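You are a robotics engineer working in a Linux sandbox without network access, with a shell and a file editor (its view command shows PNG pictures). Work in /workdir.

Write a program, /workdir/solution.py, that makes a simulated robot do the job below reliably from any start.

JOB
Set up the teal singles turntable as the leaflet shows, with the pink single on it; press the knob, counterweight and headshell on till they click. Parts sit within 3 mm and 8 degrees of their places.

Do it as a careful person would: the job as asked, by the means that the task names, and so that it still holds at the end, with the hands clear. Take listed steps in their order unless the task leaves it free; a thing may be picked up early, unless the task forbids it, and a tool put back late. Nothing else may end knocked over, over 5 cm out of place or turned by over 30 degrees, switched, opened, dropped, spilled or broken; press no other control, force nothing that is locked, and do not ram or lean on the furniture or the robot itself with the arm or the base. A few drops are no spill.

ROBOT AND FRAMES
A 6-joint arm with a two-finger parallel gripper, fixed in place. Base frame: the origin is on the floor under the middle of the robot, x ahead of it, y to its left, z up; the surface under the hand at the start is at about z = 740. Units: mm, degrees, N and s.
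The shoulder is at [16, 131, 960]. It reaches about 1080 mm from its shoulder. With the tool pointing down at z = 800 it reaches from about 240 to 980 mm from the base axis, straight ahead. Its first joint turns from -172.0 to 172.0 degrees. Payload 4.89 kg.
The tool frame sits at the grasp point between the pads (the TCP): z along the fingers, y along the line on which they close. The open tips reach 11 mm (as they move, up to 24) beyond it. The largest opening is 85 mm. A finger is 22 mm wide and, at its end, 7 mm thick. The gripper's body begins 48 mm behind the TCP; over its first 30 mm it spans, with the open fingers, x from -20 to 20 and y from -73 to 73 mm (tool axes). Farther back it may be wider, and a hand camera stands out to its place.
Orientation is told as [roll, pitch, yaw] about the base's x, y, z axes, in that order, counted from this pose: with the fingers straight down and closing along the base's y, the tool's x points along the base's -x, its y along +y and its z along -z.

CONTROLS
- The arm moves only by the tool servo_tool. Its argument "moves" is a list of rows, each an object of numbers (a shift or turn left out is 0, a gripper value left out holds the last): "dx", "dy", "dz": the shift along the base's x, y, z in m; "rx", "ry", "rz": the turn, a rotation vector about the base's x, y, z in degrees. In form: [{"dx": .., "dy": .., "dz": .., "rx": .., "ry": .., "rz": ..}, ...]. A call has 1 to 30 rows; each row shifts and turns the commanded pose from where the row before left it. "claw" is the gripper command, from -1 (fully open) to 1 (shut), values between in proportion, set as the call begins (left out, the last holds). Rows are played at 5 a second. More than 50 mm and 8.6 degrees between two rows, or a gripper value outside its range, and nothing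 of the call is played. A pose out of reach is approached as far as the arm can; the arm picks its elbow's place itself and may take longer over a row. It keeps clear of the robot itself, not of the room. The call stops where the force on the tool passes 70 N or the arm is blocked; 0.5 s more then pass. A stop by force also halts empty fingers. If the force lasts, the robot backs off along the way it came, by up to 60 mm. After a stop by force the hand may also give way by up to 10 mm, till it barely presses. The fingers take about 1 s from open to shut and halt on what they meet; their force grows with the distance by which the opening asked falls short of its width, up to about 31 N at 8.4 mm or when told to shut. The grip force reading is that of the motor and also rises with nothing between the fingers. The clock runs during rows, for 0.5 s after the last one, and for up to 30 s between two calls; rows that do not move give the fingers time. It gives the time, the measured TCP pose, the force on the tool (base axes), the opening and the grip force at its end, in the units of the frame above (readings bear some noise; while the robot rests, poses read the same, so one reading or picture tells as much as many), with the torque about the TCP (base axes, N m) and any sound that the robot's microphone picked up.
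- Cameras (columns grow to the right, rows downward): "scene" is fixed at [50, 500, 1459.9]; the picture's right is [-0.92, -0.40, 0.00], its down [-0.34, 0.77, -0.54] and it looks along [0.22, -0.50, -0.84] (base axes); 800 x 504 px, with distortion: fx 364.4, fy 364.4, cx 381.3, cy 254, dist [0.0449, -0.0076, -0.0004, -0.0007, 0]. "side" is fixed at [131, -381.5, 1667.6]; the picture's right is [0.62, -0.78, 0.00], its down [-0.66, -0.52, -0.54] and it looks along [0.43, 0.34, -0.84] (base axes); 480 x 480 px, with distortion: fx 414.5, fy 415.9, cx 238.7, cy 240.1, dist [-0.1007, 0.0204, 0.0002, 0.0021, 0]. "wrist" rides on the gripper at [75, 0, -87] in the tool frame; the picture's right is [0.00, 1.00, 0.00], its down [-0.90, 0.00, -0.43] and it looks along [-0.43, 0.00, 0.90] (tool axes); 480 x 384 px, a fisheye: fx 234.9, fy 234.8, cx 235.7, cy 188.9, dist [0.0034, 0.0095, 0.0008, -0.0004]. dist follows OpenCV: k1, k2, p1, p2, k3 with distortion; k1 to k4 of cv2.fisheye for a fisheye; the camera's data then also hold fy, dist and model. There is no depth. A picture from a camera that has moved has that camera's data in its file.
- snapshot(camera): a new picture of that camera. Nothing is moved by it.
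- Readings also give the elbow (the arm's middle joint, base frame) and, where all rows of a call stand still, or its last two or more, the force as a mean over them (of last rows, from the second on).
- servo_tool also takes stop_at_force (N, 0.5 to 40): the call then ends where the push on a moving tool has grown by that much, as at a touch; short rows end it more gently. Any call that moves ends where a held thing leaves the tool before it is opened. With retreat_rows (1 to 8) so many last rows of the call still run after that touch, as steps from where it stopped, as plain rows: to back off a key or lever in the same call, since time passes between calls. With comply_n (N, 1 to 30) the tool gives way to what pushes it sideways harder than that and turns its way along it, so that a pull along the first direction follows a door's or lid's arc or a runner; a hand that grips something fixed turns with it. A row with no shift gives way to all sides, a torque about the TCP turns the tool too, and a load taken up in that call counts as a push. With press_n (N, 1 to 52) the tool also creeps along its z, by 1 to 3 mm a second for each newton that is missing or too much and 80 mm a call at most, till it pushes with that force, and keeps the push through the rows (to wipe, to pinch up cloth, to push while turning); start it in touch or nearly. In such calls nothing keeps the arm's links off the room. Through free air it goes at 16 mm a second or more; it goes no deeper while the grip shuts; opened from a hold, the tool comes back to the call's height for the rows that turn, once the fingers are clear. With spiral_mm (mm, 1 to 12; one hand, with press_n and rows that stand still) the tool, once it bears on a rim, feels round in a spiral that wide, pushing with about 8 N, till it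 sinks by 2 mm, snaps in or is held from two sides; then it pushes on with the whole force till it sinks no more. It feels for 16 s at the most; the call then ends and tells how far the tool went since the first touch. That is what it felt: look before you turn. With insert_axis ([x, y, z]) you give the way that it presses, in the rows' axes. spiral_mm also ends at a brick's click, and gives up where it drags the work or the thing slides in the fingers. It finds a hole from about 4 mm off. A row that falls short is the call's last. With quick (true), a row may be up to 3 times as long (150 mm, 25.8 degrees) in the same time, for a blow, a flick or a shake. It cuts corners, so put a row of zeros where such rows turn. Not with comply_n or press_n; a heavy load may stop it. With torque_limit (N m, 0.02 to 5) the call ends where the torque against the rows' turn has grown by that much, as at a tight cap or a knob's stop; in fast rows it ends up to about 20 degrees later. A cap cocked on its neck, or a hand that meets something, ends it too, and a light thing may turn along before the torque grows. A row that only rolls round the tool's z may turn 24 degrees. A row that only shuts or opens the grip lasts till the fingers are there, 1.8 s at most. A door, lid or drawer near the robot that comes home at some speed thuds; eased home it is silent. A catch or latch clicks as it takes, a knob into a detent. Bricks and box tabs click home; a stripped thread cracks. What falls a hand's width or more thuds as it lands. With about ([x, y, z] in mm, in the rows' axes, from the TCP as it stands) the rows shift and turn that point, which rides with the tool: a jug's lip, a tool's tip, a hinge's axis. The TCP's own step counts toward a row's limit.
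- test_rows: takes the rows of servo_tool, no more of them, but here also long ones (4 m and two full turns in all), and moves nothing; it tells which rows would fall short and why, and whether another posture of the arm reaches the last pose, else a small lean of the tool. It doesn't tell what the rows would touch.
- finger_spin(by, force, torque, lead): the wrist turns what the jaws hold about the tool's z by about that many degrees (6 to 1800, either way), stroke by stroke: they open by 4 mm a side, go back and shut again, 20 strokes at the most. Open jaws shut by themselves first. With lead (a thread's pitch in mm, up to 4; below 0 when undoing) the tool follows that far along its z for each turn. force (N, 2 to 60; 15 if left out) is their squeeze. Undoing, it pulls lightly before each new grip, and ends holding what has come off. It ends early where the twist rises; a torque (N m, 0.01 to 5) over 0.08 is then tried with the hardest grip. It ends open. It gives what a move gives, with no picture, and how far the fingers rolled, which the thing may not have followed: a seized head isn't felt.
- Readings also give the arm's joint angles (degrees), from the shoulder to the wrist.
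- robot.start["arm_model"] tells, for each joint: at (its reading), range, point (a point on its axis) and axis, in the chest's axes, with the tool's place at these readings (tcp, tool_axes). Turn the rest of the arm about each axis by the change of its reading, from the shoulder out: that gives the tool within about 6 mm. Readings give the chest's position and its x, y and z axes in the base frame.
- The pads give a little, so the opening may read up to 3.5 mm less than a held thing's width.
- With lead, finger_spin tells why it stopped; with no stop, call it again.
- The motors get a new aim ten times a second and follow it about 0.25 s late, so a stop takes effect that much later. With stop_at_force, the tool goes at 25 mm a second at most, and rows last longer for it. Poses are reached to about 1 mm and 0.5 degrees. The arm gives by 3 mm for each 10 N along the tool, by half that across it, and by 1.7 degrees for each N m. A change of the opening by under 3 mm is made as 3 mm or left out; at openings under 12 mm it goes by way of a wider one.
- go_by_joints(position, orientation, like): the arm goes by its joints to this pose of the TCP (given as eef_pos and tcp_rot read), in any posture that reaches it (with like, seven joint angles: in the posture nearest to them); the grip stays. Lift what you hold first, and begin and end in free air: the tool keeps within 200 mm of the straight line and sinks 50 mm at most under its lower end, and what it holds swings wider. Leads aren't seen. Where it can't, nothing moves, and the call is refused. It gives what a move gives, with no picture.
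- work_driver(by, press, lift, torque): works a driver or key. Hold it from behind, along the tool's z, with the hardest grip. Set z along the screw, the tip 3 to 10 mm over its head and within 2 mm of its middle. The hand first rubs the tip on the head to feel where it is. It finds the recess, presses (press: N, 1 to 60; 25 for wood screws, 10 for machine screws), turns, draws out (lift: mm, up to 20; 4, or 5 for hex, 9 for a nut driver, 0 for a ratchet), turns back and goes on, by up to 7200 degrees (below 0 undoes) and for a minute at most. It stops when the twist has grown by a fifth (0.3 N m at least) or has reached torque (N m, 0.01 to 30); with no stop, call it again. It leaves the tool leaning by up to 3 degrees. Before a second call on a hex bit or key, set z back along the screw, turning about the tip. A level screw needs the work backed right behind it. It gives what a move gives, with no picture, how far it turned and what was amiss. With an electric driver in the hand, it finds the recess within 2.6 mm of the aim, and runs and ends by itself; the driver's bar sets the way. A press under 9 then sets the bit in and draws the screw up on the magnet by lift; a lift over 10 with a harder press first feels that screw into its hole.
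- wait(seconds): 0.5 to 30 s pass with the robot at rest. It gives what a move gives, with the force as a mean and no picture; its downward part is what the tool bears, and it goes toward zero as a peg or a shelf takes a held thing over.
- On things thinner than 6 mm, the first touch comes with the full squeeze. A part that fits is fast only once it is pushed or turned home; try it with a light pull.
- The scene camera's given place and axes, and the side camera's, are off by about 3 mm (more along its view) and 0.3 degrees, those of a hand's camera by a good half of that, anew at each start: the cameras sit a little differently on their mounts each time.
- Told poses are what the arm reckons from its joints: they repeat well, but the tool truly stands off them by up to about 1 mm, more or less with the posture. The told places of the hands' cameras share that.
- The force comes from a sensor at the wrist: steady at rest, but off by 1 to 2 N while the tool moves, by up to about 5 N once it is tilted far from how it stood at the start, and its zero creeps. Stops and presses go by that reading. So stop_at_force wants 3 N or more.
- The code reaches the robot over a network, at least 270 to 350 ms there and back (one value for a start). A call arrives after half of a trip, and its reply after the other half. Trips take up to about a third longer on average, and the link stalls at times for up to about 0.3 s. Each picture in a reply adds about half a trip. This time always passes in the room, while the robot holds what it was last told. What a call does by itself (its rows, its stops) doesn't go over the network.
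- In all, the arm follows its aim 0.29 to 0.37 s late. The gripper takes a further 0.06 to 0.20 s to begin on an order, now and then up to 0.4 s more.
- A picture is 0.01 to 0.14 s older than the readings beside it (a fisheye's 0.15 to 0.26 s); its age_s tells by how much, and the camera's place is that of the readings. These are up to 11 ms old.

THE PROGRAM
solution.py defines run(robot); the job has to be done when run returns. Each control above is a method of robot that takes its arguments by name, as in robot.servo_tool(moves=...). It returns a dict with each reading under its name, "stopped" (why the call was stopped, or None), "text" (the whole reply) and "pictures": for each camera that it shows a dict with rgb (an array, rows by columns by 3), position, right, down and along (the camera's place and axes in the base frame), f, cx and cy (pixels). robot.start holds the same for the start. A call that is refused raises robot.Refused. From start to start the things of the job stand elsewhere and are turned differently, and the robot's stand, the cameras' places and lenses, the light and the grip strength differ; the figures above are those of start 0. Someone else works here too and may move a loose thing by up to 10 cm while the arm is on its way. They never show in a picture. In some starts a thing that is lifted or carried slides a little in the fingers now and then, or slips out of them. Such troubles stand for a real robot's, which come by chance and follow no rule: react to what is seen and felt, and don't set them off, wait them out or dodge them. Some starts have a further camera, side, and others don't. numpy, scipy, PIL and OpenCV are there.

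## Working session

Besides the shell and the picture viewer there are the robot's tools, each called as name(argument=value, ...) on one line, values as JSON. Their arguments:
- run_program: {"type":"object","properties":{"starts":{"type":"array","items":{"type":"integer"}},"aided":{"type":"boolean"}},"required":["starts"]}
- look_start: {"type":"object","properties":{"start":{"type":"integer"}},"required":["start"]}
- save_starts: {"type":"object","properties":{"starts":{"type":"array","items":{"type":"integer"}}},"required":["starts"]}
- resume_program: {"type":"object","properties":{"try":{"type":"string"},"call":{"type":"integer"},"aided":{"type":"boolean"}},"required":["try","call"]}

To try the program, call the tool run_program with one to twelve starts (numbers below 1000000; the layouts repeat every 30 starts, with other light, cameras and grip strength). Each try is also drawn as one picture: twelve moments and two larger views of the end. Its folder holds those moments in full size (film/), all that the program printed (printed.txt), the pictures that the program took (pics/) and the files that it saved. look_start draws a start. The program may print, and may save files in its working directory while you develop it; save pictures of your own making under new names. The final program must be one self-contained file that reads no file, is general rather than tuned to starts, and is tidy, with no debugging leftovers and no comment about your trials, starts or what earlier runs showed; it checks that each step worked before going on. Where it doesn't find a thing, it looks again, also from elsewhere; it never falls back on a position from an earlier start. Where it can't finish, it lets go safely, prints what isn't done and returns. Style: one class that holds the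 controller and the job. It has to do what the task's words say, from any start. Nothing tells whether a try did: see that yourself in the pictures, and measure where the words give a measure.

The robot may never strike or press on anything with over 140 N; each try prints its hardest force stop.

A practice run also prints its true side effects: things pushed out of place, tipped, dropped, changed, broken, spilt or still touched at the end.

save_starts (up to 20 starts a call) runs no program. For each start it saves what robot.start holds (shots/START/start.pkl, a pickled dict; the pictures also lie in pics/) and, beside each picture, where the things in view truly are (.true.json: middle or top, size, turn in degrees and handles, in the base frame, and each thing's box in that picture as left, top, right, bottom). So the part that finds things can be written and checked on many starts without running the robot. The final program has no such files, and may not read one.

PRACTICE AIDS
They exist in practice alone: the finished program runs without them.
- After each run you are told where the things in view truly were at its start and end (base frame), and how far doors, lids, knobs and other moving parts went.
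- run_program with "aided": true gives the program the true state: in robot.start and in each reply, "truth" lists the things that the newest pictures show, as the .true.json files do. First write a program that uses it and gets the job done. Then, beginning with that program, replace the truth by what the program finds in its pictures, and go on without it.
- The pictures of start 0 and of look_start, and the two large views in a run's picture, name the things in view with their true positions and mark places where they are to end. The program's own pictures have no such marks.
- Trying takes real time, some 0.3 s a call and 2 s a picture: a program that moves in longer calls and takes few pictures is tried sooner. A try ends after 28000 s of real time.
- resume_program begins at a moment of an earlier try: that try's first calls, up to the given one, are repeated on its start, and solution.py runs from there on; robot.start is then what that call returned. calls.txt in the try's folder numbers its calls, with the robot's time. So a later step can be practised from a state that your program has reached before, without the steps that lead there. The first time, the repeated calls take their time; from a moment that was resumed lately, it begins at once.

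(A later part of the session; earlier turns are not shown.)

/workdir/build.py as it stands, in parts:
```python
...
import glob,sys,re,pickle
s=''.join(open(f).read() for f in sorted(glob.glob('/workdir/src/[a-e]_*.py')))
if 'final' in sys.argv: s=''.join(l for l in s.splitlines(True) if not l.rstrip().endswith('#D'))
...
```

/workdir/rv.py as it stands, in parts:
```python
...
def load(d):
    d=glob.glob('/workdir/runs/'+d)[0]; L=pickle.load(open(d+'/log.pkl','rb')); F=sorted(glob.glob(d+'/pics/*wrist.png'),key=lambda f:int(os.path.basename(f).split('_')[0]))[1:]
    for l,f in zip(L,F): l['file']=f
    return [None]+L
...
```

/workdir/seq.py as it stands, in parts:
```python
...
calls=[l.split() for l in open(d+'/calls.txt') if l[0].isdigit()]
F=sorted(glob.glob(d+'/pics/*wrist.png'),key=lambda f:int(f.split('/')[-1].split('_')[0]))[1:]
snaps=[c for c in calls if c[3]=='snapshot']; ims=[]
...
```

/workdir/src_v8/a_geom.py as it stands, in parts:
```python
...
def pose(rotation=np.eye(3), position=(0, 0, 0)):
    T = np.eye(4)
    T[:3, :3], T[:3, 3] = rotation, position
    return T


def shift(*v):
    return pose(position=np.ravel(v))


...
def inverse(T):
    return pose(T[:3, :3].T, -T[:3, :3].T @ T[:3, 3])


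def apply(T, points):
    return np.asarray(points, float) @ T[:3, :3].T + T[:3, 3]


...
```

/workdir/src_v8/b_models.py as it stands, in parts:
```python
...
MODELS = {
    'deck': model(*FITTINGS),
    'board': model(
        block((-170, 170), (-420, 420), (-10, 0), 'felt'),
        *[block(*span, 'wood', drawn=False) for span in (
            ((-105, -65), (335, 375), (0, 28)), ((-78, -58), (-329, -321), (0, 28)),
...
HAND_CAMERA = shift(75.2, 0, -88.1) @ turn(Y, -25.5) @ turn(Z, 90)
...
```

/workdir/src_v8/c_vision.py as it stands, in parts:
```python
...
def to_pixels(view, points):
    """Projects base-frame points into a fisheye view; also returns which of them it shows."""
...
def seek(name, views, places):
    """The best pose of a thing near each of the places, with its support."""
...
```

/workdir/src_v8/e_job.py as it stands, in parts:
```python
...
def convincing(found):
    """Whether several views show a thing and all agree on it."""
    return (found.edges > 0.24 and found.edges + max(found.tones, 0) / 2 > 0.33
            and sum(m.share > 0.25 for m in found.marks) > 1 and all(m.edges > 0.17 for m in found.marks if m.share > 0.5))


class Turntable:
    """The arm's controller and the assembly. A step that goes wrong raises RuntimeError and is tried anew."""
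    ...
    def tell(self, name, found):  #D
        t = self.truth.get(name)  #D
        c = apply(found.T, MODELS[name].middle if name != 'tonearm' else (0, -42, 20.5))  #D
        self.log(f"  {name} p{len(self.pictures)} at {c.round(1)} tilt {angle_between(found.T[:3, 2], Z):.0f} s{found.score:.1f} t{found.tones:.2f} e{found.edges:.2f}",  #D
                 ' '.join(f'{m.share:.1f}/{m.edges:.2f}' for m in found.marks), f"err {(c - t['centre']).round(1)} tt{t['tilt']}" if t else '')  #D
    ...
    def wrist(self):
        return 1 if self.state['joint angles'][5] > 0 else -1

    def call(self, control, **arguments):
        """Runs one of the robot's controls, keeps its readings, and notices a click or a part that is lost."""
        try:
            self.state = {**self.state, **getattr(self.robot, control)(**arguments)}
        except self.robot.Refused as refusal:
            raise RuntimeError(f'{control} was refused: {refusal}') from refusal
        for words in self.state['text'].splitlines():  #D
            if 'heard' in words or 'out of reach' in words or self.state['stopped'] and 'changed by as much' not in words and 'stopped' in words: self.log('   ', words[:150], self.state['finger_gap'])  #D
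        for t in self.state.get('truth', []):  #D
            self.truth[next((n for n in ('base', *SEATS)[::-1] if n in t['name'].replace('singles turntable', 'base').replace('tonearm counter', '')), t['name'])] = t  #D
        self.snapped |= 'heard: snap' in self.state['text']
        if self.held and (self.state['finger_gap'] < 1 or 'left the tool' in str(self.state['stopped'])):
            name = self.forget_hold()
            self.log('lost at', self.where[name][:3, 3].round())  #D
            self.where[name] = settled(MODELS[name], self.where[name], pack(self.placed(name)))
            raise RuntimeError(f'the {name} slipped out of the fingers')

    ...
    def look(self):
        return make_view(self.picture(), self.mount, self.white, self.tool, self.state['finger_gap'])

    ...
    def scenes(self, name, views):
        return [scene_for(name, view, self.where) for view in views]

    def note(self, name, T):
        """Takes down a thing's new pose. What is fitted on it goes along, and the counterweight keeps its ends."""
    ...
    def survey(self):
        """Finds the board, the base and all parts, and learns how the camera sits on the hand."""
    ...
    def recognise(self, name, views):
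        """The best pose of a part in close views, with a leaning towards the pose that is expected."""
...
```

View /workdir/v/s.png

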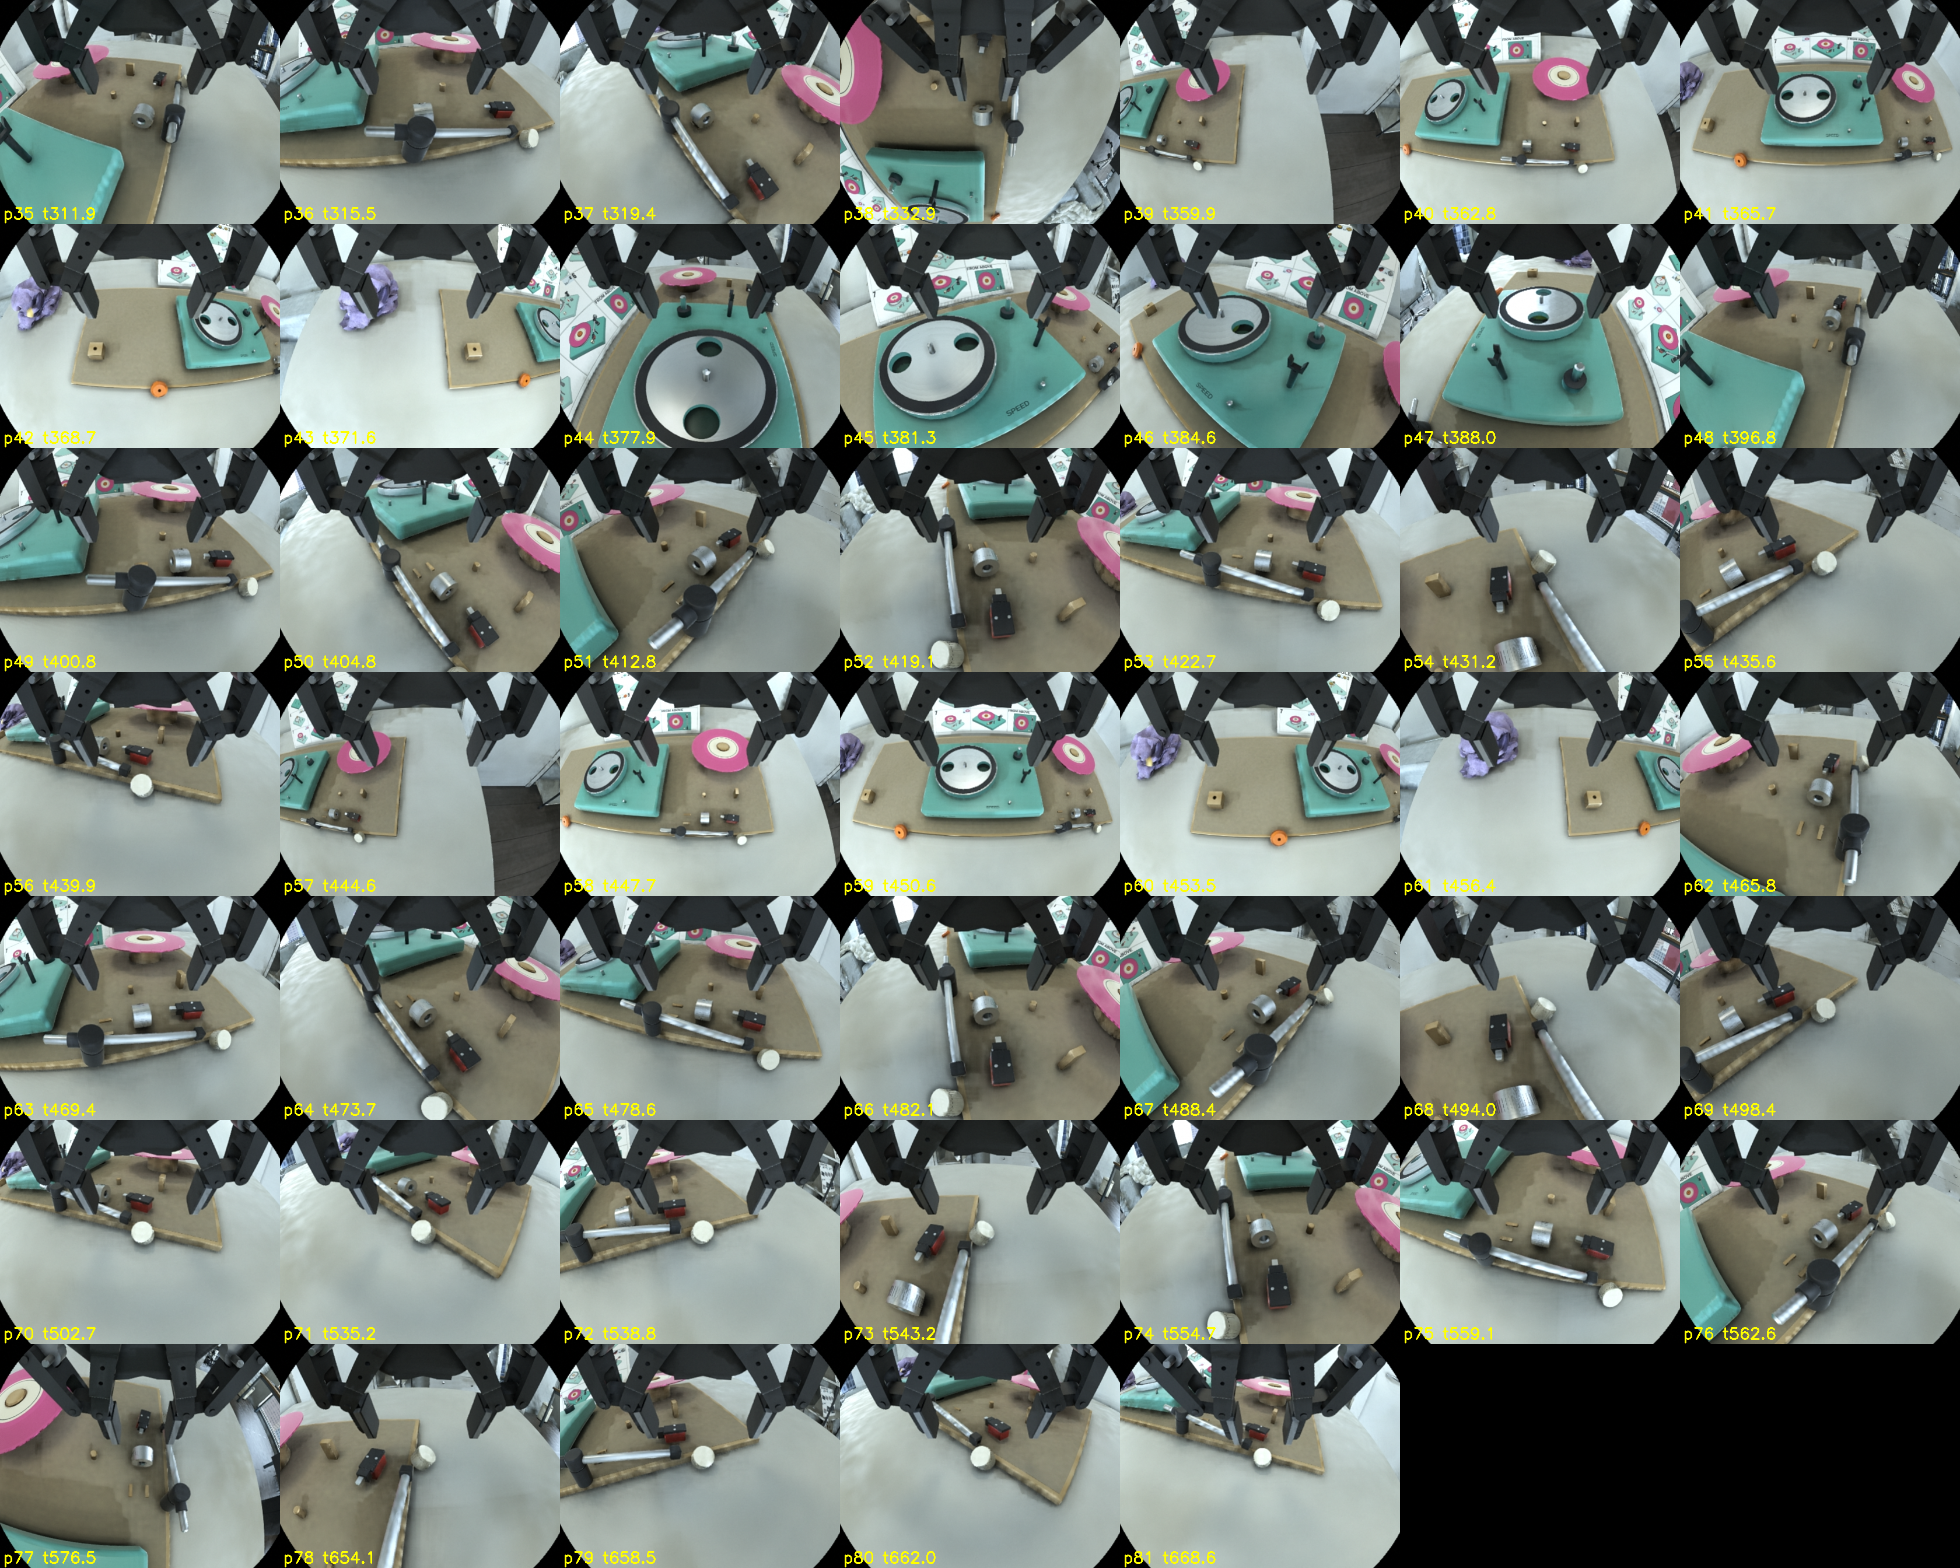

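```bash
cd /workdir && cat src/c_vision.py
```

```text
# ---------------------------------------------------------------- pictures

# Lightness, warmth and tint of each surface against the table's colour: means, then spreads.
TONES = {
    'table': ((0.03, 0, 0), (0.16, 0.018, 0.015)),
    'felt': ((-0.33, 0.157, 0.005), (0.16, 0.025, 0.017)),
    'wood': ((-0.2, 0.25, 0.01), (0.27, 0.06, 0.025)),
    'cream': ((0.05, 0.075, -0.012), (0.18, 0.027, 0.017)),
    'steel': ((-0.05, 0, 0.003), (0.17, 0.05, 0.022)),
    'black': ((-1.1, 0, 0.005), (0.25, 0.045, 0.032)),
    'shade': ((-0.85, 0.12, 0), (0.25, 0.08, 0.04)),
    'gold': ((-0.45, 0.83, -0.24), (0.22, 0.2, 0.08)),
    'orange': ((-0.45, 0.8, 0.13), (0.2, 0.15, 0.07)),
    'red': ((-0.95, 0.45, 0.58), (0.2, 0.15, 0.2)),
    'pink': ((-0.13, 0.04, 0.7), (0.16, 0.06, 0.15)),
    'teal': ((-0.22, -0.15, -0.33), (0.18, 0.05, 0.08)),
}
WIDE, NARROW = (10, 8, 6, 4, 3, 2, 2, 1.5), (4, 3, 2, 2, 1.5, 1.5)
AXES = [Z] + [(turn(Z, yaw) @ turn(Y, tilt))[:3, 2] for tilt, step in ((35, 60), (90, 30))
              for yaw in range(0, 6 * step, step)]
SPINS = np.array([turn(Z, yaw) for yaw in range(0, 360, 15)])
LEVEL = np.diag([0, 0, 1e4, 1e5, 1e5, 0])
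TO_TONE = np.float32([[1 / 3, 1 / 3, 1 / 3], [0.5, 0.366, -0.866], [0.866, -1.366, 0.5]])


def table_colour(rgb):
    """The colour of the bright, plain surface that fills most of a picture taken from high above."""
    pixels = cv2.resize(rgb[10:220, 30:450], None, fx=0.25, fy=0.25, interpolation=cv2.INTER_AREA).reshape(-1, 3) + 1.0
    pixels = pixels[(pixels.max(1) < 252) & (pixels.max(1) < 1.3 * pixels.min(1))]
    return np.median(pixels[pixels.sum(1) >= np.percentile(pixels.sum(1), 60)], 0).astype(np.float32)


def felt_cast(view, board):
    """The factor on each colour by which the felt in a view differs from its known tone."""
    shape = MODELS['board']
    uv, shown = to_pixels(view, apply(board, shape.skin[shape.skin[:, 5] > 0.5, :3]))
    miss = sample(view.colour, uv[shown]) - TONES['felt'][0]
    miss = np.median(miss[(np.abs(miss) < (0.4, 0.07, 0.07)).all(1)], 0) * (0, 1.1, 1.1)
    return np.exp(np.linalg.solve(TO_TONE, miss)).astype(np.float32)


def exposed(rgb, white):
    """The table's colour at this picture's exposure, judged by whatever table, felt or deck it shows."""
    colour = np.log(cv2.resize(rgb[10:300, 100:380], (56, 58), interpolation=cv2.INTER_AREA) / white + 0.05) @ TO_TONE.T
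    levels = [np.zeros(1)]
    for name, lit in (('table', 0.05), ('felt', -0.33), ('teal', -0.23)):
        mean, spread = TONES[name]
        like = (np.abs(colour[..., 1:] - mean[1:]) < 2 * np.array(spread[1:])).all(-1)
        levels.append(colour[like & (colour[..., 0] > np.percentile(colour[..., 0], 90) - 0.7), 0] - lit)
    return white * np.float32(np.exp(np.median(np.concatenate(levels))))


def make_view(picture, mount, white, tool, gap):
    """Prepares a picture of the hand camera; mount is the correction to its told place."""
    rgb = picture['rgb'].astype(np.float32)
    rgb /= exposed(rgb, white)
    u, _, v = np.linalg.svd(np.array([picture['right'], picture['down'], picture['along']], float).T)
    told = pose(u @ v, picture['position'])
    lab = cv2.GaussianBlur(cv2.cvtColor(np.clip(0.72 * rgb, 0, 1), cv2.COLOR_RGB2Lab), (0, 0), 0.6)
    lab *= np.float32([1, 1.5, 1.5])
    colour = np.log(cv2.GaussianBlur(rgb, (0, 0), 0.7) + 0.05) @ TO_TONE.T
    small = np.clip(cv2.resize(colour, None, fx=0.25, fy=0.25, interpolation=cv2.INTER_AREA) * (50, 200, 200) + 150, 0, 255)
    around = (cv2.medianBlur(small.round().astype(np.uint8), 35) - np.float32(150)) / np.float32([50, 200, 200])
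    view = SimpleNamespace(told=told, T=told @ mount, dist=picture['dist'], size=np.array(rgb.shape[1::-1]),
                           focal=np.array([picture['f'], picture['fy']]), centre=np.array([picture['cx'], picture['cy']]),
                           across=cv2.Scharr(lab, -1, 1, 0) / 32, downward=cv2.Scharr(lab, -1, 0, 1) / 32,
                           colour=colour, around=cv2.resize(around, rgb.shape[1::-1]), likelihoods={},
                           hand=[(tool, s) for s in hand(round(gap)).solids])
    view.clear = 1 - cover(view, view.hand, 4).astype(np.float32)
    return view


def to_pixels(view, points):
    """Projects base-frame points into a fisheye view; also returns which of them it shows."""
    q = (np.asarray(points, float) - view.T[:3, 3]) @ view.T[:3, :3]
    r = np.maximum(np.sqrt(q[..., 0] ** 2 + q[..., 1] ** 2), 1e-9)
    theta = np.arctan2(r, q[..., 2])
    t2, k = np.minimum(theta * theta, 2), view.dist
    scale = theta * (1 + t2 * (k[0] + t2 * (k[1] + t2 * (k[2] + t2 * k[3])))) / r
    u, v = (q[..., i] * scale * view.focal[i] + view.centre[i] for i in (0, 1))
    return np.stack([u, v], -1), (theta < 1.08) & (u > 4) & (v > 4) & (u < view.size[0] - 5) & (v < view.size[1] - 5)


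def sample(image, uv):
    """An image's values at pixel places of any shape."""
    n = uv.size // 2
    places = np.zeros(((n // 256 + 1) * 256, 2), np.float32)
    places[:n] = uv.reshape(-1, 2)
    values = cv2.remap(image, places.reshape(-1, 256, 2), None, cv2.INTER_LINEAR, borderMode=cv2.BORDER_REPLICATE)
    return values.reshape(len(places), -1)[:n].reshape(uv.shape[:-1] + image.shape[2:])


def cover(view, placed, grow):
    """The pixels that (pose, solid) pairs cover, widened by grow or, below zero, narrowed."""
    mask = np.zeros(view.size[::-1], np.uint8)
    for T, solid in placed:
        uv = to_pixels(view, apply(T, solid.rim))[0]
        cv2.fillConvexPoly(mask, cv2.convexHull(uv.round().astype(np.int32)), 1)
    return (cv2.dilate if grow > 0 else cv2.erode)(mask, np.ones((2 * abs(grow) + 1,) * 2, np.uint8)) > 0


def likelihood(view, tone):
    """How well each pixel's colour suits a tone; the tone None is the colour of its wider surroundings."""
    if tone not in view.likelihoods:
        mean, spread = TONES[tone] if tone else (view.around, (0.16, 0.022, 0.018))
        miss = (view.colour - np.float32(mean)) / np.float32(spread)
        miss[..., 0] = np.maximum(miss[..., 0], -0.45 * miss[..., 0])
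        misfit = cv2.transform(miss ** 2, np.ones((1, 3)))
        view.likelihoods[tone] = -4.5 * np.log1p(misfit / 6) - np.float32(np.log(np.prod(spread)))
    return view.likelihoods[tone]


def dimples(view):
    """How much darker each pixel is than a bright surface that encloses it."""
    lightness = view.colour[..., 0]
    small = cv2.resize(lightness, None, fx=0.25, fy=0.25, interpolation=cv2.INTER_AREA)
    filled = cv2.morphologyEx(small, cv2.MORPH_CLOSE, cv2.getStructuringElement(cv2.MORPH_ELLIPSE, (21, 21)))
    return np.minimum(cv2.resize(filled, lightness.shape[::-1]), view.around[..., 0]) - lightness


def scene_for(name, view, where, held=False):
    """A view set up for seeking one thing among the known others: what hides it, and the odds of its tones."""
    shape = MODELS[name]
    others = [(T, s) for other, T in where.items() if other != name for s in MODELS[other].solids]
    bare = np.ones(view.size[::-1], np.uint8)
    if 'board' in where and name != 'board':
        corners = apply(where['board'], [(-164, -414, 0), (164, -414, 0), (164, 414, 0), (-164, 414, 0)])
        edge = np.vstack([line(corners[i - 1], corners[i])[:, :3] for i in range(4)])
        cv2.fillPoly(bare, [to_pixels(view, edge)[0].round().astype(np.int32)], 0)
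    ground = np.where(bare > 0, likelihood(view, 'table'), np.float32(0)).clip(2)
    if shape.radius < 50:
        ground = np.maximum(ground, likelihood(view, None))
    if name == 'weight':  # it is as grey as the table, and shows there only as a dark patch
        ground = ground - bare * ~cover(view, others, 3) * np.clip(25 * dimples(view) - 2, 0, 5)
    for tone in {s.tone for _, s in others} - {None}:
        mask = cover(view, [(T, s) for T, s in others if s.tone == tone or (tone, s.tone) == ('wood', 'felt')], 2)
        if tone == 'black' and 'platter' in where and name != 'platter':
            disc, *holes = ((where['platter'], s) for s in MODELS['platter'].solids[2:])
            mask &= ~cover(view, [disc], -2) | cover(view, holes, 2)
        if mask.any():
            ground = np.where(mask, np.maximum(ground, likelihood(view, tone)), ground)
    clear = np.ones_like(view.clear) if held else view.clear
    own = np.stack([likelihood(view, tone) for tone in shape.palette])
    least = np.float32([[[-2 - np.log(np.prod(TONES[tone][1]))]] for tone in shape.palette])
    odds = np.clip((own - ground) / 2.5, np.clip((own - least) / 2 - 0.25, -1, -0.25), 1)
    odds = np.maximum(odds - (own.max(0) - own) / 3, -1) * clear
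    return SimpleNamespace(**{**vars(view), 'clear': clear}, odds=odds, blockers=pack(others + view.hand * held))


# ---------------------------------------------------------------- fitting models to pictures

def outline(shape, T, view):
    """The edge points of a thing at T that a view shows: places, pixels and normals in the picture."""
    eye = apply(inverse(T), view.T[:3, 3])
    rows = [shape.edges]
    for s in shape.solids:
        if s.round and s.drawn and s.half[2] > 1.4:
            e = (eye - s.T[:3, 3]) @ s.T[:3, :3]
            slope = (s.top - s.half[0]) / (2 * s.half[2])
            cosine = ((s.top + s.half[0]) / 2 + slope * e[2]) / max(np.hypot(e[0], e[1]), 1e-6)
            for side in (-1, 1) if abs(cosine) < 1 else ():
                a = np.arctan2(e[1], e[0]) + side * np.arccos(cosine)
                out = np.array([np.cos(a), np.sin(a), 0])
                rows.append(line(*apply(s.T, [out * s.half[0] - s.half[2] * Z, out * s.top + s.half[2] * Z])))
    rows = np.vstack(rows)
    rows = rows[~hidden(shape.body, rows[:, :3], eye)]
    points = apply(T, rows[:, :3])
    uv, shown = to_pixels(view, points)
    tangent = to_pixels(view, points + 0.2 * rows[:, 3:] @ T[:3, :3].T)[0] - uv
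    shown &= (sample(view.clear, uv) > 0.99) & ~hidden(view.blockers, points + 1.5 * unit(view.T[:3, 3] - points),
                                                       view.T[:3, 3], 0)
    return points[shown], uv[shown], unit(tangent[shown]) @ np.array([[0, 1], [-1, 0]])


def contrast(view, places, normal):
    """At rows of places, the colour's slope along each row's normal, and its strength as an edge across it."""
    dx, dy, nx, ny = sample(view.across, places), sample(view.downward, places), normal[:, None, :1], normal[:, None, 1:]
    square, along = np.linalg.norm(dx * nx + dy * ny, axis=2), np.linalg.norm(dx * ny - dy * nx, axis=2)
    strength = np.maximum(square - 0.7 * along - 0.5, 0)
    return square, strength / (strength + 2.5)


def find_edges(view, uv, normal, reach):
    """Searches along each normal for a colour edge; returns its offset in pixels and its strength."""
    step = 0.5 if reach < 4 else 1.0
    offsets = np.arange(-reach - step, reach + 1.5 * step, step)
    square, strength = contrast(view, uv[:, None] + offsets[None, :, None] * normal[:, None], normal)
    strength = strength[:, 1:-1] * (square[:, 1:-1] >= np.maximum(square[:, :-2], square[:, 2:]))
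    best = np.argmax(strength * np.exp(-(offsets[1:-1] / reach) ** 2), 1)
    i = np.arange(len(uv))
    a, b, c = square[i, best], square[i, best + 1], square[i, best + 2]
    return offsets[best + 1] + step * np.clip(0.5 * (a - c) / np.minimum(a - 2 * b + c, -1e-6), -1, 1), strength[i, best]


def edge_equations(shape, T, view, reach, pivot):
    """How each edge's offset answers to a shift of the thing and a turn about pivot; offsets; weights."""
    points, uv, normal = outline(shape, T, view)
    offset, strength = find_edges(view, uv, normal, reach)
    pull = ((to_pixels(view, points[:, None] + 0.1 * np.eye(3))[0] - uv[:, None]) * normal[:, None]).sum(2) / 0.1
    weight = strength / (1 + (offset / (0.3 * reach)) ** 2)
    return np.c_[pull, np.radians(np.cross(points - pivot, pull))], offset, weight


def moved(T, step, pivot):
    return shift(step[:3]) @ about(pivot, turn(step[3:], 1)) @ T


def fit(shape, T, views, reaches=NARROW, prior=None):
    """Refines a thing's pose on its edges. prior is (pose, 6 x 6 stiffness of shift and turn)."""
    for reach in reaches:
        pivot = apply(T, shape.middle)
        H, g = np.diag([0.3] * 3 + [0.03] * 3), np.zeros(6)
        for view in views:
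            J, offset, weight = edge_equations(shape, T, view, reach, pivot)
            H, g = H + (J.T * weight) @ J, g + (J.T * weight) @ offset
        if prior is not None:
            P, stiffness = prior
            H = H + stiffness
            g = g + stiffness @ np.r_[apply(P, shape.middle) - pivot, rotation_vector(P[:3, :3] @ T[:3, :3].T)]
        T = moved(T, np.linalg.solve(H, g), pivot)
    return T


def aligned(shape, T, views):
    """The pose shifted on the level, by up to 12 mm each way, to where its outline lies on the most edges."""
    steps = np.array(list(product(np.arange(-12, 13, 1.5), np.arange(-12, 13, 1.5), [0])))
    total = 0
    for view in views:
        points, _, normal = outline(shape, T, view)
        total += contrast(view, to_pixels(view, points[:, None] + steps)[0], normal)[1].sum(0)
    return shift(steps[total.argmax()]) @ T


def edge_marks(shape, T, view):
    """For each edge point in sight, how well the picture has an edge just there."""
    offset, strength = find_edges(view, *outline(shape, T, view)[1:], 2)
    return strength * np.exp(-(offset / 0.9) ** 2)


def support(shape, T, view):
    """How far a view bears a pose out: the share of the thing in sight, and how well tones and edges agree."""
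    points, eye = apply(T, shape.skin[:, :3]), view.T[:3, 3]
    towards = unit(eye - points)
    facing = (towards * (shape.skin[:, 3:] @ T[:3, :3].T)).sum(1).clip(0)
    facing *= ~hidden(shape.body, shape.skin[:, :3], apply(inverse(T), eye))
    uv, shown = to_pixels(view, points)
    shown &= (facing > 0) & (sample(view.clear, uv) > 0.99)
    shown[shown] = ~hidden(view.blockers, (points + 1.5 * towards)[shown], eye, 0)
    u, v = uv[shown].round().astype(int).T
    area = facing[shown].sum()
    tones = facing[shown] @ view.odds[shape.tones[shown], v, u]
    edges = edge_marks(shape, T, view)
    return SimpleNamespace(share=area / max(facing.sum(), 1), tones=tones / max(area, 1), edges=edges.sum() / (len(edges) + 1),
                           score=2 * (tones - 0.15 * area) / len(points) + 3 * (edges - 0.2).sum() / (len(shape.edges) + 20))


def tone_scores(shape, poses, views, count=220):
    """A quick score by tones alone, for many poses at once."""
    pick = np.random.default_rng(0).permutation(len(shape.skin))[:count]
    turned = poses[:, :3, :3].transpose(0, 2, 1)
    points, normals = shape.skin[pick, :3] @ turned + poses[:, None, :3, 3], shape.skin[pick, 3:] @ turned
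    total = np.zeros(len(poses))
    for view in views:
        facing = (normals @ unit(view.T[:3, 3] - points[:, 0])[..., None])[..., 0].clip(0)
        uv, shown = to_pixels(view, points)
        uv = (uv * shown[..., None] + 0.5).astype(int)
        total += (view.odds[shape.tones[pick], uv[..., 1], uv[..., 0]] * facing * shown).sum(1)
    lowest = points[..., 2].min(1)
    afloat = np.abs(lowest[:, None] - (TABLE_Z, BOARD_Z + 1, DECK_Z + 4, PLATTER_Z + 1)).min(1)
    return 4 * total / len(pick) - len(views) * (0.04 * (afloat - 2).clip(0, 6) + 0.1 * (TABLE_Z - 1 - lowest).clip(0))


def climb(shape, poses, views, free, rounds=8, tries=24):
    """Improves each pose by random steps that shrink; free weighs the three shifts and the three turns."""
    rng = np.random.default_rng(1)
    arms = np.sqrt((np.cross((shape.hull - shape.heart)[:, None], np.eye(3)) ** 2).sum(2).mean(0))
    scale = (2.5 + shape.radius / 10) * np.r_[1, 1, 1, np.degrees(1.3 / arms)] * free
    for k in range(rounds):
        steps = rng.normal(size=(len(poses) * tries, 6)) * scale * 0.8 ** k * (rng.random((len(poses) * tries, 6)) < 0.5)
        steps[::tries] = 0
        trials = np.repeat(poses, tries, 0)
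        turned = trials[:, :3, :3] @ Rotation.from_rotvec(steps[:, 3:], degrees=True).as_matrix()
        trials[:, :3, 3] += steps[:, :3] + (trials[:, :3, :3] - turned) @ shape.heart
        trials[:, :3, :3] = turned
        scores = tone_scores(shape, trials, views).reshape(-1, tries)
        poses = trials[scores.argmax(1) + tries * np.arange(len(poses))]
    return poses, scores.max(1)


def lying(shape, poses, floor):
    """The poses moved up or down to touch a level floor."""
    poses = poses.copy()
    poses[:, 2, 3] = floor - (poses[:, 2, :3] @ shape.hull.T).min(1)
    return poses


def settled(shape, T, solids):
    """The pose lowered from a little above until the thing meets the table or one of the solids."""
    T = shift(0, 0, 12) @ T
    for _ in range(5):
        points = apply(T, shape.hull[::3])
        T = shift(0, 0, -min(distance(solids, points).min(), points[:, 2].min() - TABLE_Z)) @ T
    return T


def differ(shape, A, B):
    """How far two poses of a thing are apart, in mm and degrees, its symmetry aside."""
    gap = float(np.linalg.norm(apply(A, shape.heart) - apply(B, shape.heart)))
    return gap, angle_between(A[:3, 2], B[:3, 2]) if shape.symmetric else apart(A, B)[1]


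def distinct(shape, poses, scores, count):
    kept = []
    for T in poses[np.argsort(-scores)[:150]]:
        if len(kept) < count and all(max(np.divide(differ(shape, T, other), (12, 20))) > 1 for other in kept):
            kept.append(T)
    return np.array(kept)


def spots(shape, views, centre, half, heights, barred, count):
    """The places in a region, within reach and outside the barred solids, that look most like a thing in all views."""
    xs, ys = (np.arange(c - h, c + h, max(3, shape.radius / 6)) for c, h in zip(centre, half))
    grid = np.stack(np.meshgrid(xs, ys, heights), -1).reshape(-1, 3)
    grid = grid[(distance(barred, grid) > 0) & (np.hypot(*grid.T[:2]) < 1100)]
    total, seen = np.zeros(len(grid)), np.full(len(grid), 1.0)
    for view in views:
        scale = min(0.5, 1.2 * max(view.T[2, 3] - heights[0], 80) / view.focal[0] * 4 / shape.radius)
        blur = 0.55 * scale * shape.radius * view.focal[0] / (1.2 * max(view.T[2, 3] - heights[0], 80))
        small = cv2.resize(view.odds[shape.telling].max(0).clip(0), None, fx=scale, fy=scale, interpolation=cv2.INTER_AREA)
        uv, shown = to_pixels(view, grid)
        blob = cv2.GaussianBlur(small, (0, 0), blur) - 0.8 * cv2.GaussianBlur(small, (0, 0), 3 * blur)
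        shown = shown * sample(view.clear, uv)
        total += shown * sample(blob, (uv + 0.5) * scale - 0.5)
        seen += shown
    merit, found = total / seen, []
    for _ in range(count):
        found.append(grid[merit.argmax()])
        merit[np.linalg.norm((grid - found[-1])[:, :2], axis=1) < 2.2 * shape.radius] = -9
    return found


@lru_cache(None)
def attitudes(name):
    """The ways a thing may lie, as poses with its heart at the origin."""
    rolls = {'base': [0], 'single': (0, 8, 16, 24), 'platter': (-16, 0, 16)}.get(
        name, range(0, 181, 30) if MODELS[name].symmetric else range(0, 360, 45))
    pitches = {'tonearm': (-50, -36, -23, -12, -5, 0, 6, 13, 19, 28, 38, 48, 60), 'platter': (-16, 0, 16)}.get(name, [0])
    leans = np.array([turn(X, pitch) @ turn(Y, roll) @ shift(-MODELS[name].heart) for roll in rolls for pitch in pitches])
    return np.vstack([turn(Z, yaw) @ leans for yaw in range(0, 360, 6 if name == 'tonearm' else 15)])


def twins(name):
    """Moves of a thing after which it may look much the same."""
    shape = MODELS[name]
    if name == 'tonearm':
        return [about(TUBE_Z * Z, turn(Y, roll)) for roll in range(30, 360, 30)]
    if name == 'base':
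        return [turn(Z, 180)] + [shift(9 * way * axis) for way in (-1, 1) for axis in (X, Y)]
    if name == 'platter':
        return list(SPINS[1:12])
    axes = [] if shape.radius > 50 else [X] if shape.symmetric else [X, Y, Z]
    return [about(shape.heart, turn(axis, 180)) for axis in axes]


def steadied(shape, found, near, views):
    """Prefers lying flat, or on the side, to a slight lean that the views don't insist on."""
    axis = found.T[:3, 2]
    upright = abs(axis[2]) > 0.7
    steady = Z * np.sign(axis[2]) if upright else unit(axis * (1, 1, 0))
    if angle_between(axis, steady) > 12 or not (upright or shape.symmetric):
        return found
    T = about(apply(found.T, shape.middle), swing(axis, steady)) @ found.T
    locked = np.eye(3)[:2] if upright else np.cross(Z, steady)[None]
    stiffness = np.zeros((6, 6))
    stiffness[3:, 3:] = 1e4 * locked.T @ locked
    flat = judged(shape, fit(shape, T, near, prior=(T, stiffness)), views)
    return flat if flat.score > found.score - 0.1 * abs(found.score) else found


def seek(name, views, places):
    """The best pose of a thing near each of the places, with its support."""
    shape, level = MODELS[name], name == 'base'
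    small = shape.radius < 50

    def polished(T, reaches=NARROW):
        return judged(shape, fit(shape, T, near, reaches, (T, LEVEL) if level else None), views)

    results = []
    for place in places:
        near = [view for view in views if to_pixels(view, place)[1]] or views
        poses = shift(place) @ attitudes(name)
        poses = np.vstack([poses] + [lying(shape, poses, floor) for floor in (TABLE_Z, BOARD_Z, DECK_Z, PLATTER_Z)
                                     if small and -5 < place[2] - floor < 40])
        poses = distinct(shape, poses, tone_scores(shape, poses, near, 110), 6 if shape.symmetric else 14)
        poses, scores = climb(shape, poses, near, (1, 1, not level, not level, not level, 1))
        if results and scores.max() < 0.1 * len(near):
            continue
        starts = list(distinct(shape, poses, scores, 2 if level or small and shape.symmetric else 5))
        if small and shape.symmetric:
            middle = shift(apply(starts[0], shape.middle))
            starts += [settled(shape, middle @ swing(Z, axis) @ shift(-shape.middle), near[0].blockers) for axis in AXES]
        if name == 'weight':
            starts += [aligned(shape, T, near) for T in starts if not aslant(T)]
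        if level:
            starts += [shift(x, y, 0) @ starts[0] @ turn(Z, yaw) for x, y, yaw in product((-28, -14, 0, 14, 28), (-9, 9), (-4, 4))]
        rough = sorted((polished(T, (5, 4, 3) if small else WIDE) for T in starts), key=lambda f: -f.score)[:3]
        best = max((polished(f.T) for f in rough), key=lambda f: f.score)
        for _ in range(2):
            best = max([polished(best.T @ twin) for twin in twins(name)] + [polished(best.T)], key=lambda f: f.score)
        results.append(steadied(shape, best, near, views))
    return results


def aslant(T):
    """Whether a round part at T is neither on end nor on its side."""
    return 15 < angle_between(T[:3, 2], Z) % 90 < 75


def at_rest(name, T, solids):
    """Whether a loose part is likely to lie so: it touches something and, if it is the counterweight, isn't aslant."""
    return not (name == 'weight' and aslant(T)) and distance(solids, apply(T, MODELS[name].skin[:, :3])).min() < 6


def bore_shows(T, views):
    """How far the views show a dark bore in the underside of the knob at T, and none in its top."""
    total = 0
    for view, (z, outward) in product(views, ((0, -1), (16, 1))):
        (ring_uv, shown), (middle_uv, _) = (to_pixels(view, apply(T, ring(radius, z)[:, :3])) for radius in (7, 1.2))
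        middle, eye = apply(T, z * Z), view.T[:3, 3]
        facing = outward * T[:3, 2] @ unit(eye - middle)
        if facing > 0.25 and shown.all() and not hidden(view.blockers, middle, eye)[0]:
            darker = np.median(sample(view.colour, ring_uv)[:, 0]) - np.median(sample(view.colour, middle_uv)[:, 0])
            total -= outward * facing * (darker - 0.25)
    return total


def told_apart(name, found, views):
    """Settles what a fit leaves open: which end of the hub or the knob is up, and where the platter's holes are."""
    if name not in ('hub', 'knob', 'platter'):
        return found
    shape = MODELS[name]
    twin = max((judged(shape, fit(shape, found.T @ move, views), views) for move in twins(name)), key=lambda f: f.score)
    wrong = bore_shows(found.T, views) < 0 if name == 'knob' else twin.score > found.score + 0.05
    return twin if wrong else found


def judged(shape, T, views):
    marks = [support(shape, T, view) for view in views]
    share = sum(m.share for m in marks) + 0.2
    return SimpleNamespace(T=T, marks=marks, score=sum(m.score for m in marks),
                           tones=sum(m.share * m.tones for m in marks) / share,
                           edges=sum(m.share * m.edges for m in marks) / share)


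def find_board(view):
    """The pose of the felt board in a view from high above, with its support."""
    view = scene_for('board', view, {})
    felt = view.odds[0].clip(0) - (likelihood(view, 'table') > 6) * view.clear
    cell, best = 5, (-np.inf, None)
    grid = np.stack(np.meshgrid(np.arange(-90, 91), np.arange(-160, 161), [0]), -1)[:, :, 0] * cell
    for yaw in range(-20, 21, 4):
        frame = shift(760, 0, BOARD_Z) @ turn(Z, yaw)
        uv, shown = to_pixels(view, apply(frame, grid))
        merit = cv2.blur(sample(felt, uv) * shown, (340 // cell + 1, 840 // cell + 1), borderType=cv2.BORDER_CONSTANT)
        best = max(best, (merit.max(), frame @ shift(grid.reshape(-1, 3)[merit.argmax()])), key=lambda b: b[0])
    return judged(MODELS['board'], fit(MODELS['board'], best[1], [view], WIDE, (best[1], LEVEL)), [view])


def calibrate(things, mount):
    """The hand camera's mount that best suits several level things, each (shape, pose, views), and their poses."""
    poses, n = [T for _, T, _ in things], 6 * len(things)
    firmness = np.diag([0.3] * 3 + [3] * 3)
    for reach in (5, 4, 3, 2, 2, 1.5, 1.5):
        H, g = np.eye(n + 6) * 0.01, np.zeros(n + 6)
        H[n:, n:] += firmness
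        g[n:] = -firmness @ np.r_[mount[:3, 3], rotation_vector(mount[:3, :3])]
        for k, (shape, start, views) in enumerate(things):
            pivot, own = apply(poses[k], shape.middle), np.arange(6 * k, 6 * k + 6)
            H[np.ix_(own, own)] += np.diag([0, 0, 10, 1e4, 1e4, 0])
            g[own[2]] += 10 * (start[2, 3] - poses[k][2, 3])
            for view in views:
                view.T = view.told @ mount
                J, offset, weight = edge_equations(shape, poses[k], view, reach, pivot)
                lever = np.radians(np.cross(pivot - view.T[:3, 3], J[:, :3]))
                J = np.c_[J, -J[:, :3] @ view.T[:3, :3], -(J[:, 3:] + lever) @ view.T[:3, :3]]
                both = np.r_[own, n:n + 6]
                H[np.ix_(both, both)] += (J.T * weight) @ J
                g[both] += (J.T * weight) @ offset
        steps = np.linalg.solve(H, g).reshape(-1, 6)
        poses = [moved(T, step, apply(T, thing[0].middle)) for T, step, thing in zip(poses, steps, things)]
        mount = mount @ moved(np.eye(4), steps[-1], np.zeros(3))
    return mount, poses
```

```bash
cd /workdir; ls runs/044_start471/pics | head -8; cat runs/044_start471/pics/001_wrist.json | head -c 1200; echo; cat dev.py | head -60; head -30 t33.py; nproc
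```

```text
000_scene.json
000_scene.png
000_side.json
000_side.png
000_wrist.json
000_wrist.png
002_wrist.json
002_wrist.png

import glob,json,sys,os,pickle,time
def build(pat='src/[a-d]_*.py'):
    return ''.join(open(f).read() for f in sorted(glob.glob('/workdir/'+pat)))
exec(compile(build(),'built','exec'))
np.set_printoptions(linewidth=200,suppress=True,precision=2)
cv2.setNumThreads(1)
def picture(f):
    c=json.load(open(f.replace('.png','.json'))); c['rgb']=cv2.imread(f)[:,:,::-1].copy(); return c
def mkview(f,white,mount=np.eye(4),gap=85,tool=None):
    c=picture(f); tool=pose(np.array([c['right'],c['down'],c['along']]).T,c['position'])@inverse(HAND_CAMERA) if tool is None else tool; v=make_view(c,mount,white,tool,gap); v.rgb=c['rgb']; return v
def overlay(shape,T,view,S=380,half=None,draw=True):
    uv=to_pixels(view,apply(T,shape.hull))[0]; c=(uv.min(0)+uv.max(0))/2; h=half or np.ptp(uv,axis=0).max()*.6+4
    k=S/(2*h); im=cv2.warpAffine(view.rgb[:,:,::-1].copy(),np.array([[k,0,S/2-k*c[0]],[0,k,S/2-k*c[1]]]),(S,S),flags=cv2.INTER_CUBIC)
    if draw:
      for p in outline(shape,T,view)[1]:
        cv2.circle(im,tuple(int(x) for x in np.round(((p-c)*k+S/2)*8)),8,(255,0,255),-1,cv2.LINE_AA,3)
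    return im[::-1,::-1].copy()
def sheet(ims,cols,out):
    h=max(i.shape[0] for i in ims); w=max(i.shape[1] for i in ims); rows=(len(ims)+cols-1)//cols
    M=np.zeros((rows*h,cols*w,3),np.uint8)
    for k,i in enumerate(ims): M[k//cols*h:k//cols*h+i.shape[0],k%cols*w:k%cols*w+i.shape[1]]=i
    cv2.imwrite(out,M)
def show(T): return f"{T[:3,3].round(2)} z{T[:3,2].round(3)} yaw {heading(T[:3,0]):.1f}"
from dev import *
import re
R=pickle.load(open(glob.glob('runs/041_*/rows.pkl')[0],'rb'))
def forearm(q):
    q1,q2,q3=np.radians(q[:3]); out=np.array([np.cos(q1),np.sin(q1),0]); left=np.array([-np.sin(q1),np.cos(q1),0])
    e=SHOULDER+UPPER_ARM*(np.sin(q2)*out+np.cos(q2)*Z); return e,np.sin(q2+q3)*out+np.cos(q2+q3)*Z
pts=hand(85).points
def clear(q,P):
    T=arm_pose(q)[0]; e,u=forearm(q); d=apply(T,P)-e; t=(d@u).clip(0,FOREARM)
    return np.linalg.norm(d-t[:,None]*u,axis=1).min()
axis=np.array([(0,0,z) for z in (-150,-120,-90,-60,-30,0)]+[(75,0,-90)])
bad=[];good=[]
for path,t in R:
    m=re.match(r'would fall short: row (\d+)',t)
    k=int(m.group(1)) if m else 31
    good+=list(path[10:k])
    if m: bad.append((path[k],t[t.find('(')+8:][:28],re.search(r'short by ([\d.]+)',t).group(1)))
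for q,t,s in bad: print(q.round().astype(int),t,s,round(clear(q,pts)),round(clear(q,axis)),arm_pose(q)[0][:3,3].round().astype(int))
q=np.array([16,66.5,41.1,23,144.1,-94.7]); print('limit',clear(q,pts),clear(q,axis))
G=np.array([(clear(q,pts),clear(q,axis)) for q in good]); print(np.sort(G[:,0])[[0,3,10,30,100]].round(),np.sort(G[:,1])[[0,3,10,30,100]].round())
2cat: runs/044_start471/pics/001_wrist.json: No such file or directory
```

```bash
cd /workdir && cat > replay.py <<'E'
import glob,json,sys,time,pickle
src=''.join(open(f).read() for f in sorted(glob.glob('/workdir/'+globals().get('SRC','src')+'/[a-e]_*.py')))
exec(compile(src,'built','exec')); cv2.setNumThreads(1)
np.set_printoptions(linewidth=200,suppress=True,precision=2)
class Replay(Turntable):
    def __init__(s,d):
        Turntable.__init__(s,SimpleNamespace(start={'t':0,'finger_gap':85}))
        s.F=sorted(glob.glob(d+'/pics/*wrist.png'),key=lambda f:int(f.split('/')[-1].split('_')[0])); s.k=0; s._tool=np.eye(4); s.quiet=False
    tool=property(lambda s:s._tool); wrist=1
    def log(s,*w):
        if not s.quiet: print(*w)
    def travel(s,g): pass
    def picture(s):
        s.k+=1; f=s.F[s.k]; c=json.load(open(f.replace('.png','.json'))); c['rgb']=cv2.imread(f)[:,:,::-1].copy()
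        s._tool=pose(np.array([c['right'],c['down'],c['along']]).T,c['position'])@inverse(HAND_CAMERA); s.pictures=[0]*s.k
        return c
    def views(s,ks):
        out=[]
        for k in ks: s.k=k-1; out.append(s.look())
        return out
E
cat > t35.py <<'E'
exec(open('replay.py').read())
class R(Replay):
    def candidates(s,name,*a):
        c=Replay.candidates(s,name,*a)
        if name in('knob','weight'):
            for f in c: s.log('     cand',name,apply(f.T,MODELS[name].middle).round(),f's{f.score:.2f} t{f.tones:.2f} e{f.edges:.2f}',convincing(f))
        return c
    def locate(s,name): s.log('would locate',name)
j=R('runs/044_start471'); j.survey()
pickle.dump((j.where,j.mount,j.white),open('/tmp/471.pkl','wb'))
for ks in ((35,36,37),(54,55,56),(71,72,73)):
    if ks[0]==54: j.note('knob',shift(580,-229,745))
    f=j.recognise('knob',j.views(ks)); j.tell('knob',f)
E
time python t35.py
```

```text
  board p1 at [758.   99.1 770. ] tilt 0 s0.2 t0.09 e0.29 1.0/0.35 
  base p6 at [739.7  98.5 792. ] tilt 0 s3.3 t0.76 e0.38 0.7/0.40 0.9/0.42 0.9/0.48 0.8/0.40 0.7/0.29 
  single p6 at [ 821.  -201.2  793.4] tilt 0 s3.1 t0.77 e0.69 0.4/0.78 0.9/0.81 0.7/0.76 0.6/0.63 0.0/0.00 
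  platter p6 at [819.4 382.8 754.5] tilt 0 s2.6 t0.63 e0.53 0.0/0.00 1.0/0.57 0.7/0.60 1.0/0.59 0.4/0.43 
mount [-0.04  0.53 -0.83] [-0.35  0.15  0.08]
  adapter p6 at [587.6 303.2 754.6] tilt 32 s4.4 t0.61 e0.55 0.0/0.00 1.0/0.57 1.0/0.59 1.0/0.56 1.0/0.58 
  hub p6 at [677.8 541.6 759.4] tilt 129 s1.4 t0.25 e0.37 0.0/0.00 0.0/0.00 1.0/0.35 1.0/0.39 1.0/0.46 
  tonearm p6 at [ 595.5 -134.7  761.2] tilt 14 s3.2 t0.44 e0.46 1.0/0.54 1.0/0.47 1.0/0.46 0.3/0.40 0.0/0.00 
  wheel p6 at [587.3 386.4 752.5] tilt 42 s1.7 t0.02 e0.51 0.0/0.00 0.0/0.00 1.0/0.58 1.0/0.53 1.0/0.54 
  headshell p6 at [ 631.  -204.5  758.1] tilt 0 s1.6 t0.45 e0.40 1.0/0.40 1.0/0.43 1.0/0.45 0.0/0.00 0.0/0.00 
     cand knob [ 631. -105.  766.] s0.58 t-0.15 e0.36 True
  knob p6 at [ 631.3 -104.9  766. ] tilt 8 s0.6 t-0.15 e0.36 1.0/0.41 1.0/0.37 1.0/0.38 0.6/0.38 0.0/0.00 
     cand weight [ 578. -229.  751.] s0.75 t0.09 e0.30 True
     cand weight [ 633. -105.  762.] s0.69 t0.03 e0.32 True
     cand weight [879. 649. 746.] s0.44 t0.61 e0.14 False
     cand weight [785. 625. 816.] s-0.70 t-0.29 e0.16 False
  weight p6 at [ 577.7 -229.5  751.4] tilt 95 s0.8 t0.09 e0.30 1.0/0.35 1.0/0.34 1.0/0.28 0.0/0.00 0.0/0.00 
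mount [ 0.2  -0.63 -2.07] [-0.22  0.12  0.06]
  confirm base p10 by [-0. -0.  0.] [0. 0. 0.] e0.59 n1180
doubtful []
     cand knob [ 633. -103.  763.] s0.42 t0.31 e0.22 False
  knob p37 at [ 629.2 -104.7  766.5] tilt 9 s0.4 t0.30 e0.22 1.0/0.25 0.6/0.23 1.0/0.24 
     cand knob [ 635. -145.  755.] s-0.11 t-0.14 e0.24 False
  knob p56 at [ 635.2 -144.6  755.4] tilt 5 s-0.1 t-0.14 e0.24 0.8/0.23 0.9/0.38 0.4/0.08 
     cand knob [ 588. -171.  821.] s-0.34 t-0.65 e0.08 False
  knob p73 at [ 578.9 -229.2  752.4] tilt 11 s-0.1 t-0.24 e0.20 0.3/0.27 0.3/0.23 0.3/0.24 
real	1m41.936s
user	1m33.332s
sys	0m2.194s
```

```bash
cd /workdir && cat > t36.py <<'E'
exec(open('replay.py').read())
j=Replay('runs/044_start471'); j.where,j.mount,j.white=pickle.load(open('/tmp/471.pkl','rb')); print(j.white)
del j.where['knob'],j.where['weight']
K,W,W2=np.array([580,-229,753.]),np.array([632,-105,763.]),np.array([634,-145,763.])
ims=[]
for ks,places in (((2,3,4,5,6),(K,W)),((35,36,37),(W,)),((54,55,56),(K,)),((71,72,73),(K,)),((74,75,76),(W2,))):
    V=j.views(ks)
    for P in places:
        for name in('knob','weight'):
            f=seek(name,j.scenes(name,V),[P])[0]
            print(ks,P,name,apply(f.T,MODELS[name].middle).round(),f's{f.score:.2f} t{f.tones:.2f} e{f.edges:.2f}',convincing(f))
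        for k,v in zip(ks,V):
            uv,sh=to_pixels(v,P+(0,0,5))
            if sh and len(ims)<16:
                im=cv2.imread(j.F[k]); u,w=uv.round().astype(int)
                print('    ',k,im[w,u,::-1],v.colour[w,u])
                ims.append(cv2.resize(cv2.getRectSubPix(im,(60,60),(float(u),float(w))),(200,200),interpolation=cv2.INTER_CUBIC)[::-1,::-1])
while len(ims)%8: ims.append(ims[0]*0)
cv2.imwrite('v/s.png',np.vstack([np.hstack(ims[i:i+8]) for i in range(0,len(ims),8)]))
E
time python t36.py
```

```text
[191.34 205.13 198.54]
(2, 3, 4, 5, 6) [ 580. -229.  753.] knob [ 579. -229.  752.] s1.34 t-0.35 e0.57 True
(2, 3, 4, 5, 6) [ 580. -229.  753.] weight [ 575. -229.  752.] s0.72 t0.08 e0.30 True
     2 [252 255 255] [0.29 0.   0.06]
     3 [213 225 217] [0.29 0.01 0.01]
     4 [234 243 231] [0.21 0.03 0.02]
(2, 3, 4, 5, 6) [ 632. -105.  763.] knob [ 629. -105.  766.] s0.58 t-0.15 e0.37 True
(2, 3, 4, 5, 6) [ 632. -105.  763.] weight [ 631. -104.  763.] s1.39 t0.16 e0.36 True
     2 [140 149 143] [-0.25  0.01  0.  ]
     3 [200 208 203] [0.19 0.01 0.03]
     4 [135 149 150] [-0.23 -0.04 -0.  ]
     5 [105 110 102] [-0.59  0.04 -0.  ]
(35, 36, 37) [ 632. -105.  763.] knob [ 630. -101.  764.] s0.32 t0.30 e0.21 False
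(35, 36, 37) [ 632. -105.  763.] weight [ 631. -105.  763.] s1.96 t0.58 e0.43 True
     35 [129 142 140] [-0.13 -0.03 -0.01]
     36 [117 127 122] [-0.16 -0.   -0.01]
     37 [171 188 193] [ 0.17 -0.06  0.01]
(54, 55, 56) [ 580. -229.  753.] knob [ 579. -229.  753.] s1.39 t-0.30 e0.56 True
(54, 55, 56) [ 580. -229.  753.] weight [ 576. -227.  751.] s-0.22 t0.04 e0.18 False
     54 [175 185 173] [ 0.11  0.04 -0.  ]
     55 [213 226 218] [0.32 0.01 0.01]
     56 [230 243 232] [0.38 0.02 0.01]
(71, 72, 73) [ 580. -229.  753.] knob [ 579. -229.  752.] s1.15 t-0.31 e0.52 True
(71, 72, 73) [ 580. -229.  753.] weight [ 577. -228.  751.] s-0.31 t0.01 e0.16 False
     71 [232 245 235] [0.35 0.02 0.01]
     72 [236 248 237] [0.35 0.02 0.01]
     73 [231 245 237] [0.37 0.01 0.01]
(74, 75, 76) [ 634. -145.  763.] knob [ 629. -144.  764.] s-0.24 t-0.06 e0.20 False
(74, 75, 76) [ 634. -145.  763.] weight [ 630. -146.  763.] s2.14 t0.50 e0.44 True
real	0m28.105s
user	0m26.012s
sys	0m0.368s
```

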